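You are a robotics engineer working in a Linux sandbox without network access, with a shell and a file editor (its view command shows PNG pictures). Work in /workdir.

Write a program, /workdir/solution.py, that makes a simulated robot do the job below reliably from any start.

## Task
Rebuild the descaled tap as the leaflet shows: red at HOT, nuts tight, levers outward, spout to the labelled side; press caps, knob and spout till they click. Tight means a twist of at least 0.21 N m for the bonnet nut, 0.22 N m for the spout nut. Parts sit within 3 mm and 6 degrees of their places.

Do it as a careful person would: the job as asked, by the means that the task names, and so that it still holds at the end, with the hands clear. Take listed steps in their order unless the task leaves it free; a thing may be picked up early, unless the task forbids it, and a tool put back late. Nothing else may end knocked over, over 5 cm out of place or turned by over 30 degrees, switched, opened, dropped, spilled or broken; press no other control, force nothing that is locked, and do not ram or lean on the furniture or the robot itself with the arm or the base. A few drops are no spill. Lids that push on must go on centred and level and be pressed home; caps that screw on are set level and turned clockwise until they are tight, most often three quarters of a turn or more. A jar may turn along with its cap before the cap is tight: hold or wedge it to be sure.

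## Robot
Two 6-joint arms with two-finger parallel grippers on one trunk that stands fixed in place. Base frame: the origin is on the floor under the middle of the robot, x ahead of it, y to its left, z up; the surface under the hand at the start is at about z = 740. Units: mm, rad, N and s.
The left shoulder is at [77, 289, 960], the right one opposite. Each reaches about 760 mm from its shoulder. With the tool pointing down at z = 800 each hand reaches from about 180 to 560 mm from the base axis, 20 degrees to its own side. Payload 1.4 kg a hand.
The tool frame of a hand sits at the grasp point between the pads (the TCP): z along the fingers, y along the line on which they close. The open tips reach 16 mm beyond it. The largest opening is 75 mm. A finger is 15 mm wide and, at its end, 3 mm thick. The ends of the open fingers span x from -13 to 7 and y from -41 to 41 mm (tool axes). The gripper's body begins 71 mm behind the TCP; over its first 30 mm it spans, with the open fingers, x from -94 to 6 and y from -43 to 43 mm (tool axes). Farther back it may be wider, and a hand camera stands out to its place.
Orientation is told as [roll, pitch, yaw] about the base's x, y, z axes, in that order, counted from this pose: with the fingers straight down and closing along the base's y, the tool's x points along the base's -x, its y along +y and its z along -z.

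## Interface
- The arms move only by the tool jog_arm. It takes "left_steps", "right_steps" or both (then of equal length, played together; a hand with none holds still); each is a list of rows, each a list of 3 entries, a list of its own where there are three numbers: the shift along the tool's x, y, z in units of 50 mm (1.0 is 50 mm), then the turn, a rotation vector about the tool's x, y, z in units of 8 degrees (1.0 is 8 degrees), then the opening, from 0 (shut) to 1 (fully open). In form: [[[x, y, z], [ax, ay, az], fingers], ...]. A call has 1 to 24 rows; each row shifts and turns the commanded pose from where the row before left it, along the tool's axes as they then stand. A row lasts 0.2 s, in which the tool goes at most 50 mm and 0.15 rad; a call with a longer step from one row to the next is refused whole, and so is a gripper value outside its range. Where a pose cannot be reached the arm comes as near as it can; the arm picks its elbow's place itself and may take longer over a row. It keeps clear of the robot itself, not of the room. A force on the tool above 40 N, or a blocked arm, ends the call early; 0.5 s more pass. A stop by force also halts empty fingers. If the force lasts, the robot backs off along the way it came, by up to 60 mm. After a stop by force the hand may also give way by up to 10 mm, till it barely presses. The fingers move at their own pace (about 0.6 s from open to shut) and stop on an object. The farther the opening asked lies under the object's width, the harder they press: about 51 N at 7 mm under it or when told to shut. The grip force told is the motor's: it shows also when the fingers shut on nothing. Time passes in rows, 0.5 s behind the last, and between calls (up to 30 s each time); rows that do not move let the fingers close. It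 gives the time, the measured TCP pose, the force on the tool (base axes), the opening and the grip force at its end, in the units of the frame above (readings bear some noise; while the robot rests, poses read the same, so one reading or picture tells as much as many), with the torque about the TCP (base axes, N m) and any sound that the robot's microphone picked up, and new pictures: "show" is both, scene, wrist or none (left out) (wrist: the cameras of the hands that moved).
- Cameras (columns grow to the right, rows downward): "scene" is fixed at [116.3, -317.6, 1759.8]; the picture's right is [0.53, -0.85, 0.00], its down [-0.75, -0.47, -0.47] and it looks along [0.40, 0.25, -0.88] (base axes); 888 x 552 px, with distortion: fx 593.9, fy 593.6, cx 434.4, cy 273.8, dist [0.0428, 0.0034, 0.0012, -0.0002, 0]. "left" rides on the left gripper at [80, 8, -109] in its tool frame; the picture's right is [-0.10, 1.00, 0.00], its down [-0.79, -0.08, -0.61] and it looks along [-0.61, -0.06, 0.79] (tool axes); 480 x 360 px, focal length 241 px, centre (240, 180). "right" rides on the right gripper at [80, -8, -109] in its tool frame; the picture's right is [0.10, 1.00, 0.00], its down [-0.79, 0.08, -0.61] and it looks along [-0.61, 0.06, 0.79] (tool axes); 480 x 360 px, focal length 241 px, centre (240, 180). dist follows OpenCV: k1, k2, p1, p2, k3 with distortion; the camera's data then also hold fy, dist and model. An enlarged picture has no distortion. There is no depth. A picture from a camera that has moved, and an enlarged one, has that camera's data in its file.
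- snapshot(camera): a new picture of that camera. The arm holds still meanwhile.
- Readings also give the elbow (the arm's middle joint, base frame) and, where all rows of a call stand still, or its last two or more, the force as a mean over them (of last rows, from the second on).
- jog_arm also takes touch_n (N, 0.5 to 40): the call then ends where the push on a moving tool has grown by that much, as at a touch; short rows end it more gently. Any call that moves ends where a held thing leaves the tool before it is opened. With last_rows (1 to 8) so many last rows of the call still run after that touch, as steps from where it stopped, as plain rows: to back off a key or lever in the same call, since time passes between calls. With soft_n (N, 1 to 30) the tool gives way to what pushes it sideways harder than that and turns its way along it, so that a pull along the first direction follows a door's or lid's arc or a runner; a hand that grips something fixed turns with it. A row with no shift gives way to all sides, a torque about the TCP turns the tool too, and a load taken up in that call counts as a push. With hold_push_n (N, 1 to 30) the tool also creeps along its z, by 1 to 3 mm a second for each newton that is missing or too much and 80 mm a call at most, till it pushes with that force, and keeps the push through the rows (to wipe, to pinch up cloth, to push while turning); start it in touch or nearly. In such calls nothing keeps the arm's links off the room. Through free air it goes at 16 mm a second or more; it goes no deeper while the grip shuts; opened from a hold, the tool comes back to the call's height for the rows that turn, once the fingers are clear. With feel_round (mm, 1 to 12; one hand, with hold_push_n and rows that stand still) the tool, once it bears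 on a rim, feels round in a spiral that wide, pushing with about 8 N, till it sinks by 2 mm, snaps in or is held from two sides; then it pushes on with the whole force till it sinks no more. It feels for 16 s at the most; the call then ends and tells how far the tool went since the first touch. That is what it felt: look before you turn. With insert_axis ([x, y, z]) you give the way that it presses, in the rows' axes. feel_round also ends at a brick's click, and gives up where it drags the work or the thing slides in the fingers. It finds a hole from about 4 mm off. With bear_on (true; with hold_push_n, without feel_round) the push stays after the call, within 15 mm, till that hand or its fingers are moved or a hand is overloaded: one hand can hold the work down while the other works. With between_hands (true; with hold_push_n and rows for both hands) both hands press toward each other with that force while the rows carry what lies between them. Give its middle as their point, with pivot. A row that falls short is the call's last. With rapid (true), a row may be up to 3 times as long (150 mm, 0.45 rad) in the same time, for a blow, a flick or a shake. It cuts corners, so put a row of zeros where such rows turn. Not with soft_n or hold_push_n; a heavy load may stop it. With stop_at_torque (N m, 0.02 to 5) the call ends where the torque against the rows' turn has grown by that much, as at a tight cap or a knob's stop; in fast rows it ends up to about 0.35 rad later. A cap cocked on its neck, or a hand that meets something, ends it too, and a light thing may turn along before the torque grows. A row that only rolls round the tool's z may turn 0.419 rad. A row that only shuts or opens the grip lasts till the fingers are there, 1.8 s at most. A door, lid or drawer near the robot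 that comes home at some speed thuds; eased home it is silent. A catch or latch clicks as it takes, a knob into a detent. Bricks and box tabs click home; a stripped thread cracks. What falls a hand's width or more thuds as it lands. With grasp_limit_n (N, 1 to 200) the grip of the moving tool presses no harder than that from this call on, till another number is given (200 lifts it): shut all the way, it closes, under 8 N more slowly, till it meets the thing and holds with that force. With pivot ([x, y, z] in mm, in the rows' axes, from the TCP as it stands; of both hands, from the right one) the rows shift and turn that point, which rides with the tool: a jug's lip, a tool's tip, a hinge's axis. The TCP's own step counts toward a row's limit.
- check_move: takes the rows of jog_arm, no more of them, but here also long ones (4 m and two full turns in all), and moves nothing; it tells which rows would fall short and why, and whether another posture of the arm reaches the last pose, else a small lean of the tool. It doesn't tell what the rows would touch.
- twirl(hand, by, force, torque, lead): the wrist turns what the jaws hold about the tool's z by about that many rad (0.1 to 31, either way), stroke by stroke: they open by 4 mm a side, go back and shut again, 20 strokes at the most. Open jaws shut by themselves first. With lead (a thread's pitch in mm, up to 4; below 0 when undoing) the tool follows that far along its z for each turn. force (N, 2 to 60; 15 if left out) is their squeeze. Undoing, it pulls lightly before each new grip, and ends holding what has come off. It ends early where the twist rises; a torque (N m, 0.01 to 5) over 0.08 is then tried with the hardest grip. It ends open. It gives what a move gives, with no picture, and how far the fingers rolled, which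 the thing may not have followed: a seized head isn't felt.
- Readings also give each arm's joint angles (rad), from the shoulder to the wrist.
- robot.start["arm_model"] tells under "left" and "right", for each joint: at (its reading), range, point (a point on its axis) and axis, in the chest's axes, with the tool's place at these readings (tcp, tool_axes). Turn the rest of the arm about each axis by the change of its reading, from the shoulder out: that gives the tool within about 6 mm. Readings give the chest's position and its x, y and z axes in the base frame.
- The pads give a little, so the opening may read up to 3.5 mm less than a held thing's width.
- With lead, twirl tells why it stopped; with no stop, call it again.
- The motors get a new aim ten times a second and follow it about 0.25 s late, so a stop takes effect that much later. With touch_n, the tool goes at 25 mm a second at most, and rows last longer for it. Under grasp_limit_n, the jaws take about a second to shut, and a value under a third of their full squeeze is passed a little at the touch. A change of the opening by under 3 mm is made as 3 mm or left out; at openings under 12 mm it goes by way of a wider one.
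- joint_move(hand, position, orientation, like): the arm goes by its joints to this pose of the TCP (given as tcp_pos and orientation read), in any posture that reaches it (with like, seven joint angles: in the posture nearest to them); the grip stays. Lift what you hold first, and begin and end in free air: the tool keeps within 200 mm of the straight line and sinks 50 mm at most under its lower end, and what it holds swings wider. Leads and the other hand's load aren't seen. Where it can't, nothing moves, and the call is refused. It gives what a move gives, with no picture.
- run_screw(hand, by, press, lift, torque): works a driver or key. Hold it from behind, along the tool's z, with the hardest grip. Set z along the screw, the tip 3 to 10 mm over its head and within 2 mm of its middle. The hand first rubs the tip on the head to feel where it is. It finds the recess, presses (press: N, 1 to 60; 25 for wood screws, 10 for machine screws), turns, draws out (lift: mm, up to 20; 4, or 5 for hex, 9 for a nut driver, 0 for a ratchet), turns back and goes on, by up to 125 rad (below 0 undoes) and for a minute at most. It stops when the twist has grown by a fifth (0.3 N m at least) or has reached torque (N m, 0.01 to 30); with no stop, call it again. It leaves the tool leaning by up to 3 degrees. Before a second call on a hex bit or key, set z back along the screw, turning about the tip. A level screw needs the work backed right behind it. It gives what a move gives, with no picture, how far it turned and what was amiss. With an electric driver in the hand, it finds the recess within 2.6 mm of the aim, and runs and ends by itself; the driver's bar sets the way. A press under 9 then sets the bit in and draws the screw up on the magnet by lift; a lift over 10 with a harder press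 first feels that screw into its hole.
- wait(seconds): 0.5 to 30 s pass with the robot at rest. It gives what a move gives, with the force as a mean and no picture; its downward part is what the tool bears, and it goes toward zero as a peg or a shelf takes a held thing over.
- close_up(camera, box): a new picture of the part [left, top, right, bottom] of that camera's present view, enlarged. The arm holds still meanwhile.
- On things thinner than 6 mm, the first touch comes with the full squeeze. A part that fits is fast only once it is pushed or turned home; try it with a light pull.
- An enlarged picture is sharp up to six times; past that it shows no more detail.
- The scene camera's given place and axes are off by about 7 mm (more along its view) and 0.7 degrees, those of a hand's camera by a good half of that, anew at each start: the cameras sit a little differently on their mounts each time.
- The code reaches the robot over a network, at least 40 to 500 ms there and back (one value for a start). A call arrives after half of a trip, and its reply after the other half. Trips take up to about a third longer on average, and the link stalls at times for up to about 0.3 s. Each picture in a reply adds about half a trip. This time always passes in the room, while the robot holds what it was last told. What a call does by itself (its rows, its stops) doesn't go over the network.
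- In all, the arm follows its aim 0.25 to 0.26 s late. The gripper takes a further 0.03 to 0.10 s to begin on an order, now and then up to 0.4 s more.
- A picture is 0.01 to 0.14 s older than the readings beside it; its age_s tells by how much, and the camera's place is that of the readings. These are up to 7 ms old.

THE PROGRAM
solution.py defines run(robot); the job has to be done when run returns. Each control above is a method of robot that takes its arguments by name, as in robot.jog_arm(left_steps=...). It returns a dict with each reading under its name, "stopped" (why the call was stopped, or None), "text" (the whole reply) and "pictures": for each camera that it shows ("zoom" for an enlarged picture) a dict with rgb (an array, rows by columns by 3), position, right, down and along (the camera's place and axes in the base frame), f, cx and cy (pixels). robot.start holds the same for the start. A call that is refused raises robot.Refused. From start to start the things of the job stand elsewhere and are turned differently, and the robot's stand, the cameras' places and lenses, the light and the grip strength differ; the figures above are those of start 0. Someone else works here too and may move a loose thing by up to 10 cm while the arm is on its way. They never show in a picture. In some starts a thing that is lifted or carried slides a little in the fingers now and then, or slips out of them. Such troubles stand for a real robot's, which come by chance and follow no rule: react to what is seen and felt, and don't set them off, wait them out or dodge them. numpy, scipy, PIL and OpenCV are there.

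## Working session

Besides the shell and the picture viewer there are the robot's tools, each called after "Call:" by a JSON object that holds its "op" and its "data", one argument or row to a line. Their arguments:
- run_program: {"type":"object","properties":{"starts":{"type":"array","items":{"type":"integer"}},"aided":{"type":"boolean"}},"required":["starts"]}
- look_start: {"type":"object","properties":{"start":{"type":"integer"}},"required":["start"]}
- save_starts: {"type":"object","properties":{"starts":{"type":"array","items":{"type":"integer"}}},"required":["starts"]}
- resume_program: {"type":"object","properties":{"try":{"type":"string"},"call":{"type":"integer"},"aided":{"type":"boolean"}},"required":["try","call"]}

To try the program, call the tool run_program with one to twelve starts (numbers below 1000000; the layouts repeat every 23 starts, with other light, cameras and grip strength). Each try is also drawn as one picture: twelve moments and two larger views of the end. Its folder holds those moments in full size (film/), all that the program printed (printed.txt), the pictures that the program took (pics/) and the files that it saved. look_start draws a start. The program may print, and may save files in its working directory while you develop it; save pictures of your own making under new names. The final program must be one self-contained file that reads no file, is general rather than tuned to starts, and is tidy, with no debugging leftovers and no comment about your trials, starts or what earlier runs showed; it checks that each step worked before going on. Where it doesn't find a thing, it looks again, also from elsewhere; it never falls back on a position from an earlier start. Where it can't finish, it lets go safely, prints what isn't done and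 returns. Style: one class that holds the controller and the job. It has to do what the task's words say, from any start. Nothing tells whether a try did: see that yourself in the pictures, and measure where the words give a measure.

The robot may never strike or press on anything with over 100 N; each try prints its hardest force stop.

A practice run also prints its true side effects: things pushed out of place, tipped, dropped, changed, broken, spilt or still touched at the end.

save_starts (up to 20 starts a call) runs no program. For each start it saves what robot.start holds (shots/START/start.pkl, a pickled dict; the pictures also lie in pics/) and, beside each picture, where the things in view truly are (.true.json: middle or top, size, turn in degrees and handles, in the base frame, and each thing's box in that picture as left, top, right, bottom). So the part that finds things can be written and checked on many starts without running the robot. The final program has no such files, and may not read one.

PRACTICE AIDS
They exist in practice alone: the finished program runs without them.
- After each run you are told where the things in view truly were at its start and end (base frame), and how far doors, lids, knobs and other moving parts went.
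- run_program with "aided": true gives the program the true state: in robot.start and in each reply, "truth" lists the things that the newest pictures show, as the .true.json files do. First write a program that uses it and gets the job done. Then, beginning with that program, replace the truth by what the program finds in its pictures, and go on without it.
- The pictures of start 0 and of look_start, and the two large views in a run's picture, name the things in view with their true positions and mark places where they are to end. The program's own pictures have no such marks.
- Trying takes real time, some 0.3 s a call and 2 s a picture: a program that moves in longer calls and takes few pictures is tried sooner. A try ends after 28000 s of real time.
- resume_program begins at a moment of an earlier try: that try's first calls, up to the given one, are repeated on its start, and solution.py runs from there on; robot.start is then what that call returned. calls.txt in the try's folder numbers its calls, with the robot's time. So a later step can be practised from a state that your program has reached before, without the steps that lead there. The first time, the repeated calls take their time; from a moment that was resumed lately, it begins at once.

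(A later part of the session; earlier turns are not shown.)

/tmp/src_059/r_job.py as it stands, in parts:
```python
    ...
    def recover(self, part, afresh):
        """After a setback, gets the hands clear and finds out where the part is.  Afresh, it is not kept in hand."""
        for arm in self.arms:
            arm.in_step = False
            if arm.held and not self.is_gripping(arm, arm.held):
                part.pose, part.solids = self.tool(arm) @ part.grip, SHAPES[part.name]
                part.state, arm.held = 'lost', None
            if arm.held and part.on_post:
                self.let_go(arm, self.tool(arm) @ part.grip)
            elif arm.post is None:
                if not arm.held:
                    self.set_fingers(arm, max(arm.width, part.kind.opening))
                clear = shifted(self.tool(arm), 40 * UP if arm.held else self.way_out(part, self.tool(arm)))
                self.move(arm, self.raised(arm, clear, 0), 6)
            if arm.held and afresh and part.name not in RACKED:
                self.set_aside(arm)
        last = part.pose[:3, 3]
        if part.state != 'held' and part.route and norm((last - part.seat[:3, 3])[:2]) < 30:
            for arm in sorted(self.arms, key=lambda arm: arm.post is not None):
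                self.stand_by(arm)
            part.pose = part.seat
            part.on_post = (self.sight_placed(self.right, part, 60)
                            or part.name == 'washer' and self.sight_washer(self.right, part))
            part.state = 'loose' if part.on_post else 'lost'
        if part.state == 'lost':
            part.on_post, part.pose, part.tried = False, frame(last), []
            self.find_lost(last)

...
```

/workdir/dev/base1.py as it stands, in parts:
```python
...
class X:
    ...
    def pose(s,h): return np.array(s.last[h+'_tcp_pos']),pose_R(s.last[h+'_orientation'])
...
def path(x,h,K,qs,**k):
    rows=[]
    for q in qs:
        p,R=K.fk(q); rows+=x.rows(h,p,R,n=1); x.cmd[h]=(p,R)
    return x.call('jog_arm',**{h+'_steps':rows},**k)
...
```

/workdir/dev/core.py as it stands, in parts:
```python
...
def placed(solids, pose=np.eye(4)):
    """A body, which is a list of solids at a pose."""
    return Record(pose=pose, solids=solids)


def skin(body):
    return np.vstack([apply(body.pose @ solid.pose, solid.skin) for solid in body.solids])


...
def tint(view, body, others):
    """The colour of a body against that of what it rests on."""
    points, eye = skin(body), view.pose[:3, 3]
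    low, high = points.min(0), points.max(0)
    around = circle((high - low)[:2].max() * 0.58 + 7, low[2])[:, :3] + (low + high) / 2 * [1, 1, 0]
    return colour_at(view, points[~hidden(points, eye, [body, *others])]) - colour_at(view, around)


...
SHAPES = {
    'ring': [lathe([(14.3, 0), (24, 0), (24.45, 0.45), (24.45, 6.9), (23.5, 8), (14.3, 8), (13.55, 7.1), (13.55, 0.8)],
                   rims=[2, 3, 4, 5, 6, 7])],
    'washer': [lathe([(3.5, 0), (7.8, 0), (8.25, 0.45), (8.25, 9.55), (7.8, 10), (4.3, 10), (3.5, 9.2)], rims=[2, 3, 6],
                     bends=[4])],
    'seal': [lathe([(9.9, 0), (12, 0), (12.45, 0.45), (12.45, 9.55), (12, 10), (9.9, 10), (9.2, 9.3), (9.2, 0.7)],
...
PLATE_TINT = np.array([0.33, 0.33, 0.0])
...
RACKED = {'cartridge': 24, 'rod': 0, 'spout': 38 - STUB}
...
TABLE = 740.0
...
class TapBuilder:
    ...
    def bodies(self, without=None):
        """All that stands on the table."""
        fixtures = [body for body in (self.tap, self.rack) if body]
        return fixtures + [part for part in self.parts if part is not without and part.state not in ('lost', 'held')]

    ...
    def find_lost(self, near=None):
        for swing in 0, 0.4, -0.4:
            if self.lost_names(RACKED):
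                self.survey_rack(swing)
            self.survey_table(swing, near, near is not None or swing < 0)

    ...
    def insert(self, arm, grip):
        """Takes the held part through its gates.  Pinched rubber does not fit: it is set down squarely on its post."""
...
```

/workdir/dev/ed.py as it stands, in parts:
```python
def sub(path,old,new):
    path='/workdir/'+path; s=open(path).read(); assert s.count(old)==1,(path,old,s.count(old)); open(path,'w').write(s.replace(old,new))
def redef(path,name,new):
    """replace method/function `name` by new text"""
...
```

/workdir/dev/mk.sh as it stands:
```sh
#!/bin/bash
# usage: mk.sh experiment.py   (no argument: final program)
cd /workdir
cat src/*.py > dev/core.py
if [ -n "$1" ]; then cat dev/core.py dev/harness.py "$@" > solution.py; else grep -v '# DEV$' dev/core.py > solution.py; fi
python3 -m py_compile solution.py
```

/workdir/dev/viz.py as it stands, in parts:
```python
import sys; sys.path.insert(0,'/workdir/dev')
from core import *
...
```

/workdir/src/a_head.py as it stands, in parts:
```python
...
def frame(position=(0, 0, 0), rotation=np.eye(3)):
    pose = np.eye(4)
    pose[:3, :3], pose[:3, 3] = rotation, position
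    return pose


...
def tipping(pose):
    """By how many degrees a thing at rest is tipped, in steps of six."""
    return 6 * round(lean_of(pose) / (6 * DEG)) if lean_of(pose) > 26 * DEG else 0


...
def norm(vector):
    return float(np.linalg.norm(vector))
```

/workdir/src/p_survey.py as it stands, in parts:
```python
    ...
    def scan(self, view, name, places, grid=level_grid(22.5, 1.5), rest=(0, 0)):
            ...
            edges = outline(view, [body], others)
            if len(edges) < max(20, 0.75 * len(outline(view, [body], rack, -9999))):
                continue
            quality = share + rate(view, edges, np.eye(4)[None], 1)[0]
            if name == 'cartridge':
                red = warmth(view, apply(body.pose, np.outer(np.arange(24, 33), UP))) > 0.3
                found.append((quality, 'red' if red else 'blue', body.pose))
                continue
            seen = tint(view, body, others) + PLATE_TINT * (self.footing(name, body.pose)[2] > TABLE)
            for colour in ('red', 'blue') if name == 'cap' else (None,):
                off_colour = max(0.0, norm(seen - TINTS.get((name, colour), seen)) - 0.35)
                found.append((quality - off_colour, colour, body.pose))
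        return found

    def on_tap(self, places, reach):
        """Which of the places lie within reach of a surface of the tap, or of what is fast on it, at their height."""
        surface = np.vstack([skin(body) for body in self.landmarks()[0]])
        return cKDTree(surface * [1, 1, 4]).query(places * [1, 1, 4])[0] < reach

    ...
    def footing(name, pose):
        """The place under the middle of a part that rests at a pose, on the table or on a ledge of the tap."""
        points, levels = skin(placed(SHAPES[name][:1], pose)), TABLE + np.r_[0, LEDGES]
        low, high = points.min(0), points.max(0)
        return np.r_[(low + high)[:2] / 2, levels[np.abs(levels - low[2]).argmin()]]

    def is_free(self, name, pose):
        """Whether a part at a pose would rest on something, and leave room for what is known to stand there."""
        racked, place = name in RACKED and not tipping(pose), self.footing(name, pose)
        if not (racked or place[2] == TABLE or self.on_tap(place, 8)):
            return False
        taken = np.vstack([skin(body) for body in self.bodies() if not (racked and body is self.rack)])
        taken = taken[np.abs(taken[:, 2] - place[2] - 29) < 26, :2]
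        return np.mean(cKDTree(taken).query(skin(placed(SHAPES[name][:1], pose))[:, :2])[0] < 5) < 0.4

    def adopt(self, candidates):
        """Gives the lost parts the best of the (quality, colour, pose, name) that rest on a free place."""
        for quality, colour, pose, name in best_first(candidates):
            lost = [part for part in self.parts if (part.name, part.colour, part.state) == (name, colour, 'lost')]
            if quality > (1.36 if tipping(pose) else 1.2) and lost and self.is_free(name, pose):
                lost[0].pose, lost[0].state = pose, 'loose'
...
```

Call:
{"op": "run_program", "data": {
  "starts": [115,116,118,120,122,126],
  "aided": true
}}

```text
start 115: the program ran to its end; ended at 3835 s after 1362 calls; force stops 0; side effects: none; picture: runs/061_start115/film.png
truly, at the start (base frame, mm): trim ring middle [369.0, -192.0, 744.0], turned -80.0 degrees; trim ring middle [371.0, -320.0, 744.0], turned -101.0 degrees; trim ring middle [384.0, -412.0, 744.0], turned -81.0 degrees; seat washer middle [444.0, 128.0, 745.0], turned -129.0 degrees; red cartridge middle [585.0, 220.0, 791.0], turned -90.0 degrees; valve bell middle [466.0, -293.0, 761.0], turned -101.0 degrees; tap lever middle [586.0, -317.0, 746.0], turned -84.0 degrees; seat washer middle [404.0, 152.0, 745.0], turned -96.0 degrees; blue cartridge middle [585.0, 275.0, 791.0], turned -90.0 degrees; valve bell middle [478.0, -440.0, 761.0], turned -72.0 degrees; tap lever middle [613.0, -439.0, 746.0], turned -103.0 degrees; spout seal middle [362.0, 84.0, 745.0], turned -57.0 degrees; lift rod middle [585.0, 165.0, 785.0], turned -90.0 degrees; bonnet nut middle [483.0, 173.0, 747.0], turned -93.0 degrees; red index cap middle [537.0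, -397.0, 746.0], turned -108.0 degrees; bonnet nut middle [518.0, 233.0, 747.0], turned -111.0 degrees
truly, at the end (base frame, mm): trim ring middle [520.0, -24.0, 794.0], turned -27.0 degrees; trim ring middle [520.0, -176.0, 794.0], turned -81.0 degrees; trim ring middle [520.0, -101.0, 794.0], turned -69.0 degrees; seat washer middle [444.0, 128.0, 745.0], turned -129.0 degrees; red cartridge middle [585.0, 220.0, 791.0], turned -90.0 degrees; valve bell middle [466.0, -293.0, 761.0], turned -101.0 degrees; tap lever middle [586.0, -317.0, 746.0], turned -84.0 degrees; seat washer middle [527.0, -19.0, 825.0], turned -126.0 degrees; blue cartridge middle [585.0, 275.0, 791.0], turned -90.0 degrees; valve bell middle [478.0, -440.0, 761.0], turned -72.0 degrees; tap lever middle [613.0, -439.0, 746.0], turned -103.0 degrees; spout seal middle [553.0, -101.0, 799.0], turned -121.0 degrees; lift rod middle [585.0, 165.0, 785.0], turned -90.0 degrees; bonnet nut middle [483.0, 173.0, 747.0], turned -93.0 degrees; bonnet nut middle [518.0, 233.0, 747.0], turned -111.0 degrees; blue index cap middle [517.0, -349.0, 746.0], turned -104.0 degrees
TRUTH seal [([553.0, -101.0, 799.0], -121.0, 158)] | at [735.  66. 752.] 90  186 | seal: no grip reaches it | at [735.  66. 752.] 90  3 | seal: no grip reaches it | at [735.  66. 752.] 90  3 | seal: no grip reaches it | TRUTH washer [([444.0, 128.0, 745.0], -129.0, 0), ([527.0, -20.0, 825.0], -126.0, 0)] | washer NOT FOUND | TRUTH cap [([21.0, -171.0, 55.0], 27.0, 88)] | cap NOT FOUND | TRUTH knob [] | at [639. 271. 748.] 90  98 | knob: it is not where it was | at [515. -68. 796.] 90  129 | knob: it is not where it was | at [520. -69. 797.] 90  13 | knob: it is not where it was
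calls 1362 sim t 3835.1 real 3951 cpu 850

start 116: the program ran to its end; ended at 3219 s after 1083 calls; force stops 0; side effects: none; picture: runs/061_start116/film.png
truly, at the start (base frame, mm): trim ring middle [373.0, -230.0, 744.0], turned -107.0 degrees; trim ring middle [363.0, -357.0, 744.0], turned -91.0 degrees; trim ring middle [411.0, -479.0, 744.0], turned -71.0 degrees; seat washer middle [353.0, 28.0, 745.0], turned -93.0 degrees; red cartridge middle [585.0, 220.0, 791.0], turned -90.0 degrees; valve bell middle [587.0, -268.0, 761.0], turned -83.0 degrees; tap lever middle [673.0, -278.0, 746.0], turned -60.0 degrees; seat washer middle [402.0, 138.0, 745.0], turned -100.0 degrees; blue cartridge middle [585.0, 275.0, 791.0], turned -90.0 degrees; valve bell middle [464.0, -372.0, 761.0], turned -80.0 degrees; tap lever middle [622.0, -400.0, 746.0], turned -102.0 degrees; spout seal middle [397.0, 54.0, 745.0], turned -74.0 degrees; lift rod middle [585.0, 165.0, 785.0], turned -90.0 degrees; bonnet nut middle [476.0, 181.0, 747.0], turned -130.0 degrees; red index cap middle [537.0, -374.0, 746.0], turned -54.0 degrees; bonnet nut middle [461.0, 275.0, 747.0], turned -109.0 degrees
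truly, at the end (base frame, mm): trim ring middle [520.0, -100.0, 794.0], turned -66.0 degrees; trim ring middle [520.0, -25.0, 794.0], turned -49.0 degrees; trim ring middle [520.0, -176.0, 794.0], turned -30.0 degrees; seat washer middle [718.0, 198.0, 748.0], turned -139.0 degrees; red cartridge middle [585.0, 220.0, 791.0], turned -90.0 degrees; valve bell middle [587.0, -268.0, 761.0], turned -83.0 degrees; tap lever middle [673.0, -278.0, 746.0], turned -60.0 degrees; seat washer middle [402.0, 138.0, 745.0], turned -100.0 degrees; blue cartridge middle [585.0, 275.0, 791.0], turned -90.0 degrees; valve bell middle [464.0, -372.0, 761.0], turned -80.0 degrees; tap lever middle [622.0, -400.0, 746.0], turned -102.0 degrees; spout seal middle [809.0, -108.0, 753.0], turned -158.0 degrees; lift rod middle [585.0, 165.0, 785.0], turned -90.0 degrees; bonnet nut middle [371.0, -17.0, 747.0], turned -90.0 degrees; red index cap middle [521.0, -25.0, 822.0], turned 33.0 degrees; bonnet nut middle [461.0, 275.0, 747.0], turned -109.0 degrees
es it | at [715. 197. 749.] 90  3 | washer: no grip reaches it | TRUTH cap [([521.0, -25.0, 822.0], 34.0, 98), ([521.0, -332.0, 746.0], -94.0, 0)] | cap NOT FOUND | TRUTH knob [] | at [ 632. -107.  747.] 90  11 | knob: no grip reaches it | at [ 632. -107.  747.] 90  3 | knob: no grip reaches it | at [ 632. -107.  747.] 90  3 | knob: no grip reaches it | TRUTH bonnet nut [([520.0, -24.0, 825.0], -89.0, 0), ([461.0, 275.0, 747.0], -109.0, 0)] | at [520. -24. 825.] 0 post 2 | OK | TRUTH cap [([521.0, -25.0, 822.0], 33.0, 95), ([333.0, -298.0, 746.0], 109.0, 0)] | at [ 332. -301.  746.] 0  30 | OK
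calls 1083 sim t 3219.2 real 2926 cpu 662

start 118: the program ran to its end; ended at 3785 s after 1265 calls; force stops 0; side effects: none; picture: runs/061_start118/film.png
truly, at the start (base frame, mm): trim ring middle [398.0, -146.0, 744.0], turned -117.0 degrees; trim ring middle [378.0, -332.0, 744.0], turned -69.0 degrees; trim ring middle [364.0, -454.0, 744.0], turned -86.0 degrees; seat washer middle [378.0, 158.0, 745.0], turned -77.0 degrees; red cartridge middle [585.0, 220.0, 791.0], turned -90.0 degrees; valve bell middle [458.0, -272.0, 761.0], turned -86.0 degrees; tap lever middle [630.0, -273.0, 746.0], turned -88.0 degrees; seat washer middle [404.0, 97.0, 745.0], turned -121.0 degrees; blue cartridge middle [585.0, 275.0, 791.0], turned -90.0 degrees; valve bell middle [463.0, -377.0, 761.0], turned -128.0 degrees; tap lever middle [688.0, -367.0, 746.0], turned -109.0 degrees; spout seal middle [360.0, -12.0, 745.0], turned -68.0 degrees; lift rod middle [585.0, 165.0, 785.0], turned -90.0 degrees; bonnet nut middle [465.0, 180.0, 747.0], turned -93.0 degrees; red index cap middle [402.0, -262.0, 746.0], turned -74.0 degrees; bonnet nut middle [385.0, 242.0, 747.0], turned -121.0 degrees
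truly, at the end (base frame, mm): trim ring middle [520.0, -24.0, 794.0], turned -85.0 degrees; trim ring middle [520.0, -176.0, 794.0], turned -49.0 degrees; trim ring middle [520.0, -100.0, 794.0], turned -66.0 degrees; seat washer middle [520.0, -24.0, 820.0], turned -94.0 degrees; red cartridge middle [585.0, 220.0, 791.0], turned -90.0 degrees; valve bell middle [458.0, -272.0, 761.0], turned -86.0 degrees; tap lever middle [630.0, -273.0, 746.0], turned -88.0 degrees; seat washer middle [404.0, 97.0, 745.0], turned -121.0 degrees; blue cartridge middle [585.0, 275.0, 791.0], turned -90.0 degrees; valve bell middle [463.0, -377.0, 761.0], turned -128.0 degrees; tap lever middle [688.0, -367.0, 746.0], turned -109.0 degrees; spout seal middle [523.0, -50.0, 801.0], turned -84.0 degrees; lift rod middle [585.0, 165.0, 785.0], turned -90.0 degrees; bonnet nut middle [465.0, 180.0, 747.0], turned -93.0 degrees; red index cap middle [372.0, 5.0, 746.0], turned 62.0 degrees; bonnet nut middle [366.0, -92.0, 747.0], turned -105.0 degrees
([523.0, -50.0, 801.0], -83.0, 31)] | seal NOT FOUND | TRUTH cap [([417.0, 204.0, 746.0], 61.0, 0), ([539.0, -284.0, 746.0], -108.0, 0)] | at [415. 205. 745.] 0  54 | OK | TRUTH knob [] | at [628. -87. 747.] 90  10 | knob: no grip reaches it | at [628. -87. 747.] 90  3 | knob: no grip reaches it | at [628. -87. 747.] 90  3 | knob: no grip reaches it | TRUTH bonnet nut [([465.0, 180.0, 747.0], -93.0, 0), ([446.0, -117.0, 756.0], -87.0, 90)] | at [ 446. -116.  756.] 90  11 | OK | TRUTH cap [([372.0, 5.0, 746.0], 62.0, 0), ([504.0, -148.0, 799.0], -166.0, 90)] | at [ 503. -148.  800.] 90  10 | OK
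calls 1265 sim t 3785.2 real 3268 cpu 638

start 120: the program ran to its end; ended at 4808 s after 1538 calls; force stops 0; side effects: tap button hot on the floor; tap seal on the floor; picture: runs/061_start120/film.png
truly, at the start (base frame, mm): trim ring middle [374.0, -210.0, 744.0], turned -93.0 degrees; trim ring middle [388.0, -364.0, 744.0], turned -84.0 degrees; trim ring middle [405.0, -453.0, 744.0], turned -75.0 degrees; seat washer middle [420.0, 91.0, 745.0], turned -67.0 degrees; red cartridge middle [585.0, 220.0, 791.0], turned -90.0 degrees; valve bell middle [471.0, -296.0, 761.0], turned -105.0 degrees; tap lever middle [610.0, -320.0, 746.0], turned -115.0 degrees; seat washer middle [389.0, 213.0, 745.0], turned -73.0 degrees; blue cartridge middle [585.0, 275.0, 791.0], turned -90.0 degrees; valve bell middle [483.0, -419.0, 761.0], turned -103.0 degrees; tap lever middle [596.0, -455.0, 746.0], turned -119.0 degrees; spout seal middle [356.0, 32.0, 745.0], turned -78.0 degrees; lift rod middle [585.0, 165.0, 785.0], turned -90.0 degrees; bonnet nut middle [502.0, 175.0, 747.0], turned -80.0 degrees; red index cap middle [599.0, -241.0, 746.0], turned -62.0 degrees; bonnet nut middle [387.0, 261.0, 747.0], turned -94.0 degrees
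truly, at the end (base frame, mm): trim ring middle [519.0, -24.0, 794.0], turned -55.0 degrees; trim ring middle [520.0, -100.0, 794.0], turned -64.0 degrees; trim ring middle [520.0, -176.0, 794.0], turned -37.0 degrees; seat washer middle [575.0, -27.0, 775.0], turned -90.0 degrees; red cartridge middle [585.0, 220.0, 791.0], turned -90.0 degrees; valve bell middle [471.0, -296.0, 761.0], turned -105.0 degrees; tap lever middle [610.0, -320.0, 746.0], turned -115.0 degrees; seat washer middle [389.0, 213.0, 745.0], turned -73.0 degrees; blue cartridge middle [585.0, 275.0, 791.0], turned -90.0 degrees; valve bell middle [483.0, -419.0, 761.0], turned -103.0 degrees; tap lever middle [596.0, -455.0, 746.0], turned -119.0 degrees; lift rod middle [585.0, 165.0, 785.0], turned -90.0 degrees; bonnet nut middle [502.0, 175.0, 747.0], turned -80.0 degrees; red index cap middle [400.0, -889.0, 9.0], turned 161.0 degrees; bonnet nut middle [596.0, -125.0, 747.0], turned 27.0 degrees; blue index cap middle [493.0, -352.0, 746.0], turned -74.0 degrees
 30.0, 180)] | at [607. -76. 746.] 180  11 | bonnet nut: it cannot be found | Traceback (most recent call last): | File "solution.py", line 2368, in run | File "solution.py", line 2437, in main | File "solution.py", line 2289, in recover | File "solution.py", line 1488, in find_lost | File "solution.py", line 1472, in survey_table | File "solution.py", line 1267, in overlook | File "solution.py", line 1036, in travel | File "solution.py", line 771, in follow | File "solution.py", line 749, in send | File "solution.py", line 713, in call | File "solution.py", line 2356, in f | TimeoutError: cap
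calls 1538 sim t 4807.8 real 4631 cpu 1359

start 122: the program ran to its end; ended at 459 s after 170 calls; force stops 0; side effects: none; picture: runs/061_start122/film.png
truly, at the start (base frame, mm): trim ring middle [372.0, -146.0, 744.0], turned -100.0 degrees; trim ring middle [377.0, -278.0, 744.0], turned -93.0 degrees; trim ring middle [364.0, -396.0, 744.0], turned -83.0 degrees; seat washer middle [368.0, 144.0, 745.0], turned -63.0 degrees; red cartridge middle [585.0, 220.0, 791.0], turned -90.0 degrees; valve bell middle [463.0, -280.0, 761.0], turned -93.0 degrees; tap lever middle [581.0, -304.0, 746.0], turned -96.0 degrees; seat washer middle [424.0, 119.0, 745.0], turned -66.0 degrees; blue cartridge middle [585.0, 275.0, 791.0], turned -90.0 degrees; valve bell middle [470.0, -414.0, 761.0], turned -92.0 degrees; tap lever middle [634.0, -413.0, 746.0], turned -90.0 degrees; spout seal middle [406.0, 22.0, 745.0], turned -77.0 degrees; lift rod middle [585.0, 165.0, 785.0], turned -90.0 degrees; bonnet nut middle [513.0, 203.0, 747.0], turned -105.0 degrees; red index cap middle [520.0, -352.0, 746.0], turned -78.0 degrees; bonnet nut middle [455.0, 233.0, 747.0], turned -81.0 degrees
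truly, at the end (base frame, mm): trim ring middle [520.0, -25.0, 794.0], turned -67.0 degrees; trim ring middle [377.0, -278.0, 744.0], turned -93.0 degrees; trim ring middle [364.0, -396.0, 744.0], turned -83.0 degrees; seat washer middle [368.0, 144.0, 745.0], turned -63.0 degrees; red cartridge middle [585.0, 220.0, 791.0], turned -90.0 degrees; valve bell middle [463.0, -280.0, 761.0], turned -93.0 degrees; tap lever middle [581.0, -304.0, 746.0], turned -96.0 degrees; seat washer middle [424.0, 119.0, 745.0], turned -66.0 degrees; blue cartridge middle [585.0, 275.0, 791.0], turned -90.0 degrees; valve bell middle [470.0, -414.0, 761.0], turned -92.0 degrees; tap lever middle [634.0, -413.0, 746.0], turned -90.0 degrees; spout seal middle [406.0, 22.0, 745.0], turned -77.0 degrees; lift rod middle [585.0, 165.0, 785.0], turned -90.0 degrees; bonnet nut middle [513.0, 203.0, 747.0], turned -105.0 degrees; red index cap middle [520.0, -352.0, 746.0], turned -78.0 degrees; bonnet nut middle [455.0, 233.0, 747.0], turned -81.0 degrees
ring: no grip reaches it | Traceback (most recent call last): | File "solution.py", line 2368, in run | File "solution.py", line 2417, in main | File "solution.py", line 2313, in fit | <run_path>.Setback: the ring could not be fitted
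calls 170 sim t 458.8 real 521 cpu 157

start 126: the program ran to its end; ended at 790 s after 354 calls; force stops 0; side effects: none; picture: runs/061_start126/film.png
truly, at the start (base frame, mm): trim ring middle [439.0, -279.0, 744.0], turned -92.0 degrees; trim ring middle [405.0, -359.0, 744.0], turned -84.0 degrees; trim ring middle [382.0, -438.0, 744.0], turned -98.0 degrees; seat washer middle [372.0, 21.0, 745.0], turned -84.0 degrees; red cartridge middle [585.0, 220.0, 791.0], turned -90.0 degrees; valve bell middle [407.0, -206.0, 761.0], turned -93.0 degrees; tap lever middle [631.0, -253.0, 746.0], turned -112.0 degrees; seat washer middle [350.0, 102.0, 745.0], turned -100.0 degrees; blue cartridge middle [585.0, 275.0, 791.0], turned -90.0 degrees; valve bell middle [471.0, -435.0, 761.0], turned -103.0 degrees; tap lever middle [635.0, -431.0, 746.0], turned -119.0 degrees; spout seal middle [446.0, 162.0, 745.0], turned -86.0 degrees; lift rod middle [585.0, 165.0, 785.0], turned -90.0 degrees; bonnet nut middle [497.0, 172.0, 747.0], turned -93.0 degrees; red index cap middle [477.0, -375.0, 746.0], turned -88.0 degrees; bonnet nut middle [441.0, 250.0, 747.0], turned -124.0 degrees
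truly, at the end (base frame, mm): trim ring middle [521.0, -176.0, 794.0], turned -81.0 degrees; trim ring middle [520.0, -100.0, 794.0], turned -66.0 degrees; trim ring middle [520.0, -24.0, 794.0], turned -45.0 degrees; seat washer middle [372.0, 21.0, 745.0], turned -84.0 degrees; red cartridge middle [585.0, 220.0, 791.0], turned -90.0 degrees; valve bell middle [407.0, -206.0, 761.0], turned -93.0 degrees; tap lever middle [631.0, -253.0, 746.0], turned -112.0 degrees; seat washer middle [520.0, -24.0, 805.0], turned -78.0 degrees; blue cartridge middle [585.0, 275.0, 791.0], turned -90.0 degrees; valve bell middle [471.0, -435.0, 761.0], turned -103.0 degrees; tap lever middle [635.0, -431.0, 746.0], turned -119.0 degrees; lift rod middle [585.0, 165.0, 785.0], turned -90.0 degrees; bonnet nut middle [497.0, 172.0, 747.0], turned -93.0 degrees; red index cap middle [477.0, -375.0, 746.0], turned -88.0 degrees; bonnet nut middle [441.0, 250.0, 747.0], turned -124.0 degrees; blue index cap middle [492.0, -274.0, 746.0], turned -123.0 degrees
ring: it is not where it was | TRUTH seal [] | at [ 492. -127.  796.] 0  10 | OK | TRUTH washer [([372.0, 21.0, 745.0], -84.0, 0), ([520.0, -24.0, 805.0], -78.0, 74)] | Traceback (most recent call last): | File "solution.py", line 2368, in run | File "solution.py", line 2439, in main | TypeError: can't multiply sequence by non-int of type 'numpy.bool'
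calls 354 sim t 789.3 real 779 cpu 115
```

```bash
cd /workdir; cut -c1-140 runs/061_start122/trace.txt | tr -s ' ' | grep -v "held cam\|tap seen\|line_up\|dip lead" | head -70; echo; grep "found" runs/059_start122/trace.txt | tr -s ' ' | head -24
```

```text
 fixture [0.44 0.75 0.38 0.31 0.3 ] [518.12 -96.52 740. ] 0.0 0.93
 fixture [0.93 0.58] [584.67 202.53 740. ] -0.5 0.98
 found cartridge blue [583.1 286. 794.3] 0 0 1.69
 found cartridge red [584.3 230.6 792.8] 0 0 1.57
 found rod [580.6 176.5 786.6] 0 -1 1.34
 spout [ -0.8 -79.66 5.48] 0.86
 bow 0.42 -179.2
 found cap red [ 515.9 -350.2 745.6] 0 0 1.86
 found washer [420.6 125. 744.1] 0 0 1.84
 found bonnet nut [509.1 211.2 745.7] 0 14 1.75
 found washer [363.6 150.2 744.8] 0 0 1.75
 found bonnet nut [452.4 239.1 746.3] 0 -23 1.74
 found seal [404.4 24.2 744.6] 0 0 1.68
 found cap blue [ 660.5 -201.1 747.2] 0 0 1.65
 found lever [ 581.1 -275.7 744.2] 0 -97 1.65
 found ring [ 370.4 -275.6 738.1] 0 0 1.60
 found ring [ 372.1 -275.9 741. ] 0 0 1.60
 found ring [ 370. -142.9 742.9] 0 0 1.59
 found lever [ 628.6 -385.9 748.4] 0 -91 1.58
 found knob [ 545.9 -428.5 747.7] 0 0 1.52
 found bell [ 456.2 -277.7 756.2] 0 0 1.51
 found bell [ 462.8 -409. 763.5] 0 0 1.42
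 found spout nut [ 515.7 -481. 761.1] 0 0 1.40
== checkpoint cal call 101 t 278.3
## ring left tipped 0 ('left', 32, 0) yaw -55 -20 call 101
 take 1 [ 369.54 -145.39 741.59] [ 0.81 1.31 40.46 -0.32 -0.24 -0.38]
 take 0.35 [ 368.52 -145.05 740.22] [ 1.43 -0.41 14.25 -0.14 0.11 0.07]
 take 0.07 [ 368.37 -145.44 740.15] [ 0.11 -0.45 2.33 -0.02 0.12 -0.15]
 settled [ 0.92 0.18 1.4 -0.47 0.72 0.06]
 width 46.2 39.6
 gate 80 at -5.3 [-0.72 0.26 0. 0.72 0.97 -0. ]
 bear 2 [-2.8 1.3 3.3]
== checkpoint h150 call 150 t 358.4
 placed [ 0.05 -0.2 0.14 0.49 0.2 -57.08] [0.88 0. ]
ring: no grip reaches it
== checkpoint f152 call 152 t 358.4
ring: no grip reaches it
== checkpoint f155 call 155 t 375.5
ring: no grip reaches it
== checkpoint f158 call 158 t 392.2
ring: no grip reaches it
== checkpoint f161 call 161 t 409.1
ring: no grip reaches it
== checkpoint f164 call 164 t 425.6
ring: no grip reaches it
== checkpoint f167 call 167 t 442.2
ring: no grip reaches it
== checkpoint f170 call 170 t 458.8
Traceback (most recent call last):
 File "solution.py", line 2368, in run
 try: main(spy)
 ~~~~^^^^^
 File "solution.py", line 2417, in main
 for i in range(3): b.fit(*STEPS[i])
 ~~~~~^^^^^^^^^^^
 File "solution.py", line 2313, in fit
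 raise Setback(f'the {name} could not be fitted')
<run_path>.Setback: the ring could not be fitted

 found cartridge blue [582. 286.7 792.9] 0 0 1.65
 found cartridge red [582.5 231.4 791.8] 0 0 1.61
 found rod [582. 176.3 785.4] 0 0 1.41
 found cap red [ 517.2 -350.5 745.7] 0 0 1.85
 found washer [418.7 124.7 744.2] 0 0 1.78
 found bonnet nut [508. 211.3 745.4] 0 14 1.76
 found seal [403.1 24.2 744.9] 0 0 1.75
 found bonnet nut [447.2 242.8 744.3] 0 -22 1.74
 found washer [362.1 149.7 744.4] 0 0 1.74
 found cap blue [ 659. -202.7 746.3] 0 0 1.67
 found lever [ 582.9 -276.1 743.7] 0 -97 1.65
 found lever [ 630.1 -386.4 747.4] 0 -91 1.63
 found ring [ 372.3 -276.1 739. ] 0 0 1.63
 found ring [ 370.1 -142.8 743.3] 0 0 1.59
 found knob [ 548.4 -428.7 747.3] 0 0 1.58
 found bell [ 458. -278.4 757.3] 0 0 1.56
 found ring [ 358.2 -394.7 742.7] 0 0 1.56
 found bell [ 465.5 -409.5 763.3] 0 0 1.39
 found spout nut [ 518. -481.7 761.2] 0 0 1.38
```

```bash
cd /workdir && for r in runs/061_start1{15,16,18,20,26}; do echo "--- $r"; awk '/== checkpoint 2 /,0' $r/trace.txt | grep "found\|TRUTH\|^OK\|NOT FOUND\|^[a-z ]*: \|^at " | tr -s ' ' | cut -c1-120 | uniq; done
```

```text
--- runs/061_start115
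TRUTH seal [([553.0, -101.0, 799.0], -121.0, 158)]
 found seal [725.5 66.5 752.3] 90 -103 1.43
at [735. 66. 752.] 90 186
seal: no grip reaches it
at [735. 66. 752.] 90 3
seal: no grip reaches it
at [735. 66. 752.] 90 3
seal: no grip reaches it
TRUTH washer [([444.0, 128.0, 745.0], -129.0, 0), ([527.0, -20.0, 825.0], -126.0, 0)]
washer NOT FOUND
TRUTH cap [([21.0, -171.0, 55.0], 27.0, 88)]
cap NOT FOUND
TRUTH knob []
 found knob [629.3 272.1 748.1] 90 80 1.45
at [639. 271. 748.] 90 98
knob: it is not where it was
 found knob [505. -66.8 796.4] 90 175 1.43
at [515. -68. 796.] 90 129
knob: it is not where it was
 found knob [510.8 -68.1 797.4] 90 -2 1.51
at [520. -69. 797.] 90 13
knob: it is not where it was
--- runs/061_start116
TRUTH seal [([809.0, -108.0, 753.0], -158.0, 90)]
seal NOT FOUND
TRUTH washer [([718.0, 198.0, 748.0], -139.0, 90), ([402.0, 138.0, 745.0], -100.0, 0)]
 found washer [710.9 204.6 749.2] 90 -49 1.75
at [715. 197. 749.] 90 51
washer: no grip reaches it
at [715. 197. 749.] 90 3
washer: no grip reaches it
at [715. 197. 749.] 90 3
washer: no grip reaches it
TRUTH cap [([521.0, -25.0, 822.0], 34.0, 98), ([521.0, -332.0, 746.0], -94.0, 0)]
cap NOT FOUND
TRUTH knob []
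 found knob [627.5 -99.8 747. ] 90 -3 1.46
at [ 632. -107. 747.] 90 11
knob: no grip reaches it
at [ 632. -107. 747.] 90 3
knob: no grip reaches it
at [ 632. -107. 747.] 90 3
knob: no grip reaches it
TRUTH bonnet nut [([520.0, -24.0, 825.0], -89.0, 0), ([461.0, 275.0, 747.0], -109.0, 0)]
at [520. -24. 825.] 0 post 2
OK
TRUTH cap [([521.0, -25.0, 822.0], 33.0, 95), ([333.0, -298.0, 746.0], 109.0, 0)]
 found cap blue [ 327.1 -293.9 746. ] 0 0 1.67
at [ 332. -301. 746.] 0 30
OK
--- runs/061_start118
TRUTH seal [([621.0, -30.0, 745.0], 88.0, 0)]
 found seal [626.4 -32.8 744.8] 0 0 1.80
at [620. -30. 745.] 0 12
OK
TRUTH washer [([516.0, -33.0, 825.0], -100.0, 0), ([404.0, 97.0, 745.0], -121.0, 0)]
washer NOT FOUND
TRUTH seal [([523.0, -50.0, 801.0], -83.0, 31)]
seal NOT FOUND
TRUTH cap [([417.0, 204.0, 746.0], 61.0, 0), ([539.0, -284.0, 746.0], -108.0, 0)]
 found cap red [423.6 203.4 745.1] 0 0 1.86
at [415. 205. 745.] 0 54
OK
TRUTH knob []
 found knob [634.2 -90.3 747.5] 90 179 1.57
at [628. -87. 747.] 90 10
knob: no grip reaches it
at [628. -87. 747.] 90 3
knob: no grip reaches it
at [628. -87. 747.] 90 3
knob: no grip reaches it
TRUTH bonnet nut [([465.0, 180.0, 747.0], -93.0, 0), ([446.0, -117.0, 756.0], -87.0, 90)]
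 found bonnet nut [ 451.8 -117.7 755.7] 90 2 1.76
at [ 446. -116. 756.] 90 11
OK
TRUTH cap [([372.0, 5.0, 746.0], 62.0, 0), ([504.0, -148.0, 799.0], -166.0, 90)]
 found cap blue [ 508.5 -150.1 799.8] 90 103 1.64
at [ 503. -148. 800.] 90 10
OK
--- runs/061_start120
TRUTH seal [([1081.0, 1173.0, 13.0], -91.0, 90)]
 found seal [ 764.9 -249.3 752.8] 90 82 1.44
at [ 760. -243. 753.] 90 284
seal: no grip reaches it
at [ 760. -243. 753.] 90 3
seal: no grip reaches it
at [ 760. -243. 753.] 90 3
seal: no grip reaches it
TRUTH washer []
 found washer [561.6 -23.2 795.3] 0 0 1.71
at [557. -17. 795.] 0 13
washer: it is not where it was
 found washer [561.5 -23.3 795.1] 0 0 1.69
at [557. -17. 795.] 0 10
washer: it is not where it was
 found washer [561.3 -22.7 795. ] 0 0 1.69
at [556. -16. 795.] 0 11
washer: it is not where it was
TRUTH cap []
cap NOT FOUND
TRUTH knob []
 found knob [ 628.1 -185.1 747.1] 90 -161 1.57
at [ 623. -179. 747.] 90 12
OK
TRUTH bonnet nut [([502.0, 175.0, 747.0], -80.0, 0), ([609.0, -78.0, 747.0], 30.0, 180)]
 found bonnet nut [612. -83. 746.5] 180 150 1.87
at [607. -76. 746.] 180 11
bonnet nut: it cannot be found
 try: main(spy)
--- runs/061_start126
TRUTH seal []
 found seal [ 497.7 -125.6 795.5] 0 0 1.64
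at [ 492. -127. 796.] 0 10
OK
TRUTH washer [([372.0, 21.0, 745.0], -84.0, 0), ([520.0, -24.0, 805.0], -78.0, 74)]
 try: main(spy)
```

```bash
cd /workdir && cat > /tmp/e4.py <<'E'
import sys; sys.path.insert(0,'/workdir/dev')
from ed import *
redef('src/p_survey.py','is_free','''
    def is_free(self, name, pose):
        """Whether a part at a pose would rest on something, and leave room for what is known to stand there."""
        racked, place = name in RACKED and not tipping(pose), self.footing(name, pose)
        taken = np.vstack([skin(body) for body in self.bodies() if not (racked and body is self.rack)])
        if racked or place[2] == TABLE:
            taken = taken[taken[:, 2] < TABLE + 55]
        elif self.on_tap(place, 8):
            taken = taken[taken[:, 2] > place[2] + 3]
        else:
            return False
        points = skin(placed(SHAPES[name][:1], pose))
        return np.mean(cKDTree(taken[:, :2]).query(points[:, :2])[0] < 5) < 0.4
''')
sub('src/p_survey.py','''            seen = tint(view, body, others) + PLATE_TINT * (self.footing(name, body.pose)[2] > TABLE)
''','''            seen = tint(view, body, others)
            if not racked and self.footing(name, body.pose)[2] > TABLE:
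                seen, quality = seen + PLATE_TINT, quality - 0.1
''')
sub('src/r_job.py','''        """After a setback, gets the hands clear and finds out where the part is.  Afresh, it is not kept in hand."""
''','''        """After a setback, gets the hands clear and finds out where the part is.  Afresh, it is not kept in hand, and
        if it was never taken up, it is looked for anew."""
        if afresh and part.state == 'loose' and not part.on_post:
            part.state = 'lost'
''')
E
python3 /tmp/e4.py; dev/mk.sh exp/lib.py exp/full.py; awk 'length>120' src/*.py | grep -v DEV; sed -n '/def recover/,/def withdraw/p' src/r_job.py
```

```text
    def recover(self, part, afresh):
        """After a setback, gets the hands clear and finds out where the part is.  Afresh, it is not kept in hand, and
        if it was never taken up, it is looked for anew."""
        if afresh and part.state == 'loose' and not part.on_post:
            part.state = 'lost'
        for arm in self.arms:
            arm.in_step = False
            if arm.held and not self.is_gripping(arm, arm.held):
                part.pose, part.solids = self.tool(arm) @ part.grip, SHAPES[part.name]
                part.state, arm.held = 'lost', None
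            if arm.held and part.on_post:
                self.let_go(arm, self.tool(arm) @ part.grip)
            elif arm.post is None:
                if not arm.held:
                    self.set_fingers(arm, max(arm.width, part.kind.opening))
                clear = shifted(self.tool(arm), 40 * UP if arm.held else self.way_out(part, self.tool(arm)))
                self.move(arm, self.raised(arm, clear, 0), 6)
            if arm.held and afresh and part.name not in RACKED:
                self.set_aside(arm)
        last = part.pose[:3, 3]
        if part.state != 'held' and part.route and norm((last - part.seat[:3, 3])[:2]) < 30:
            for arm in sorted(self.arms, key=lambda arm: arm.post is not None):
                self.stand_by(arm)
            part.pose = part.seat
            part.on_post = (self.sight_placed(self.right, part, 60)
                            or part.name == 'washer' and self.sight_washer(self.right, part))
            part.state = 'loose' if part.on_post else 'lost'
        if part.state == 'lost':
            part.on_post, part.pose, part.tried = False, frame(last), []
            self.find_lost(last)

    def fit(self, name, colour, post):
        """Does one step of the leaflet."""
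        part, self.clicked = None, False
        if name == 'spout':
            self.parts[-1].state = 'lost'
        for attempt in range(ATTEMPTS):
            try:
                if part:
                    self.recover(part, attempt % 2 == 0)
                if not part or not (part.state == 'held' or part.on_post):
                    part = self.choose(name, colour, self.seat(name, post))
                if not part:
                    break
                self.mount(part)
            except Setback as setback:
                print(f'{name}: {setback}')
                save(self, 'f%d' % self.robot.n)  # DEV
                continue
            part.state = 'fitted'
            if name not in (*HANDLES, 'rod', 'spout'):
                part.pose = part.seat
            return
        raise Setback(f'the {name} could not be fitted')

    def withdraw(self, arm):
```

```bash
cd /workdir && cat > /tmp/e5.py <<'E'
import sys; sys.path.insert(0,'/workdir/dev')
from ed import *
sub('src/r_job.py','''            part.on_post, part.pose, part.tried = False, frame(last), []
            self.find_lost(last)
''','''            part.on_post, part.pose = False, frame(last)
            self.find_lost(last)
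            if norm(part.pose[:3, 3] - last) > 15:
                part.tried = []
''')
E
python3 /tmp/e5.py; dev/mk.sh exp/lib.py exp/full.py; rm -rf runs/051_* runs/056_* runs/058_*; df -h /workdir | tail -1
```

```text
/dev/vda        252G  8.8G   73G  11% /
```

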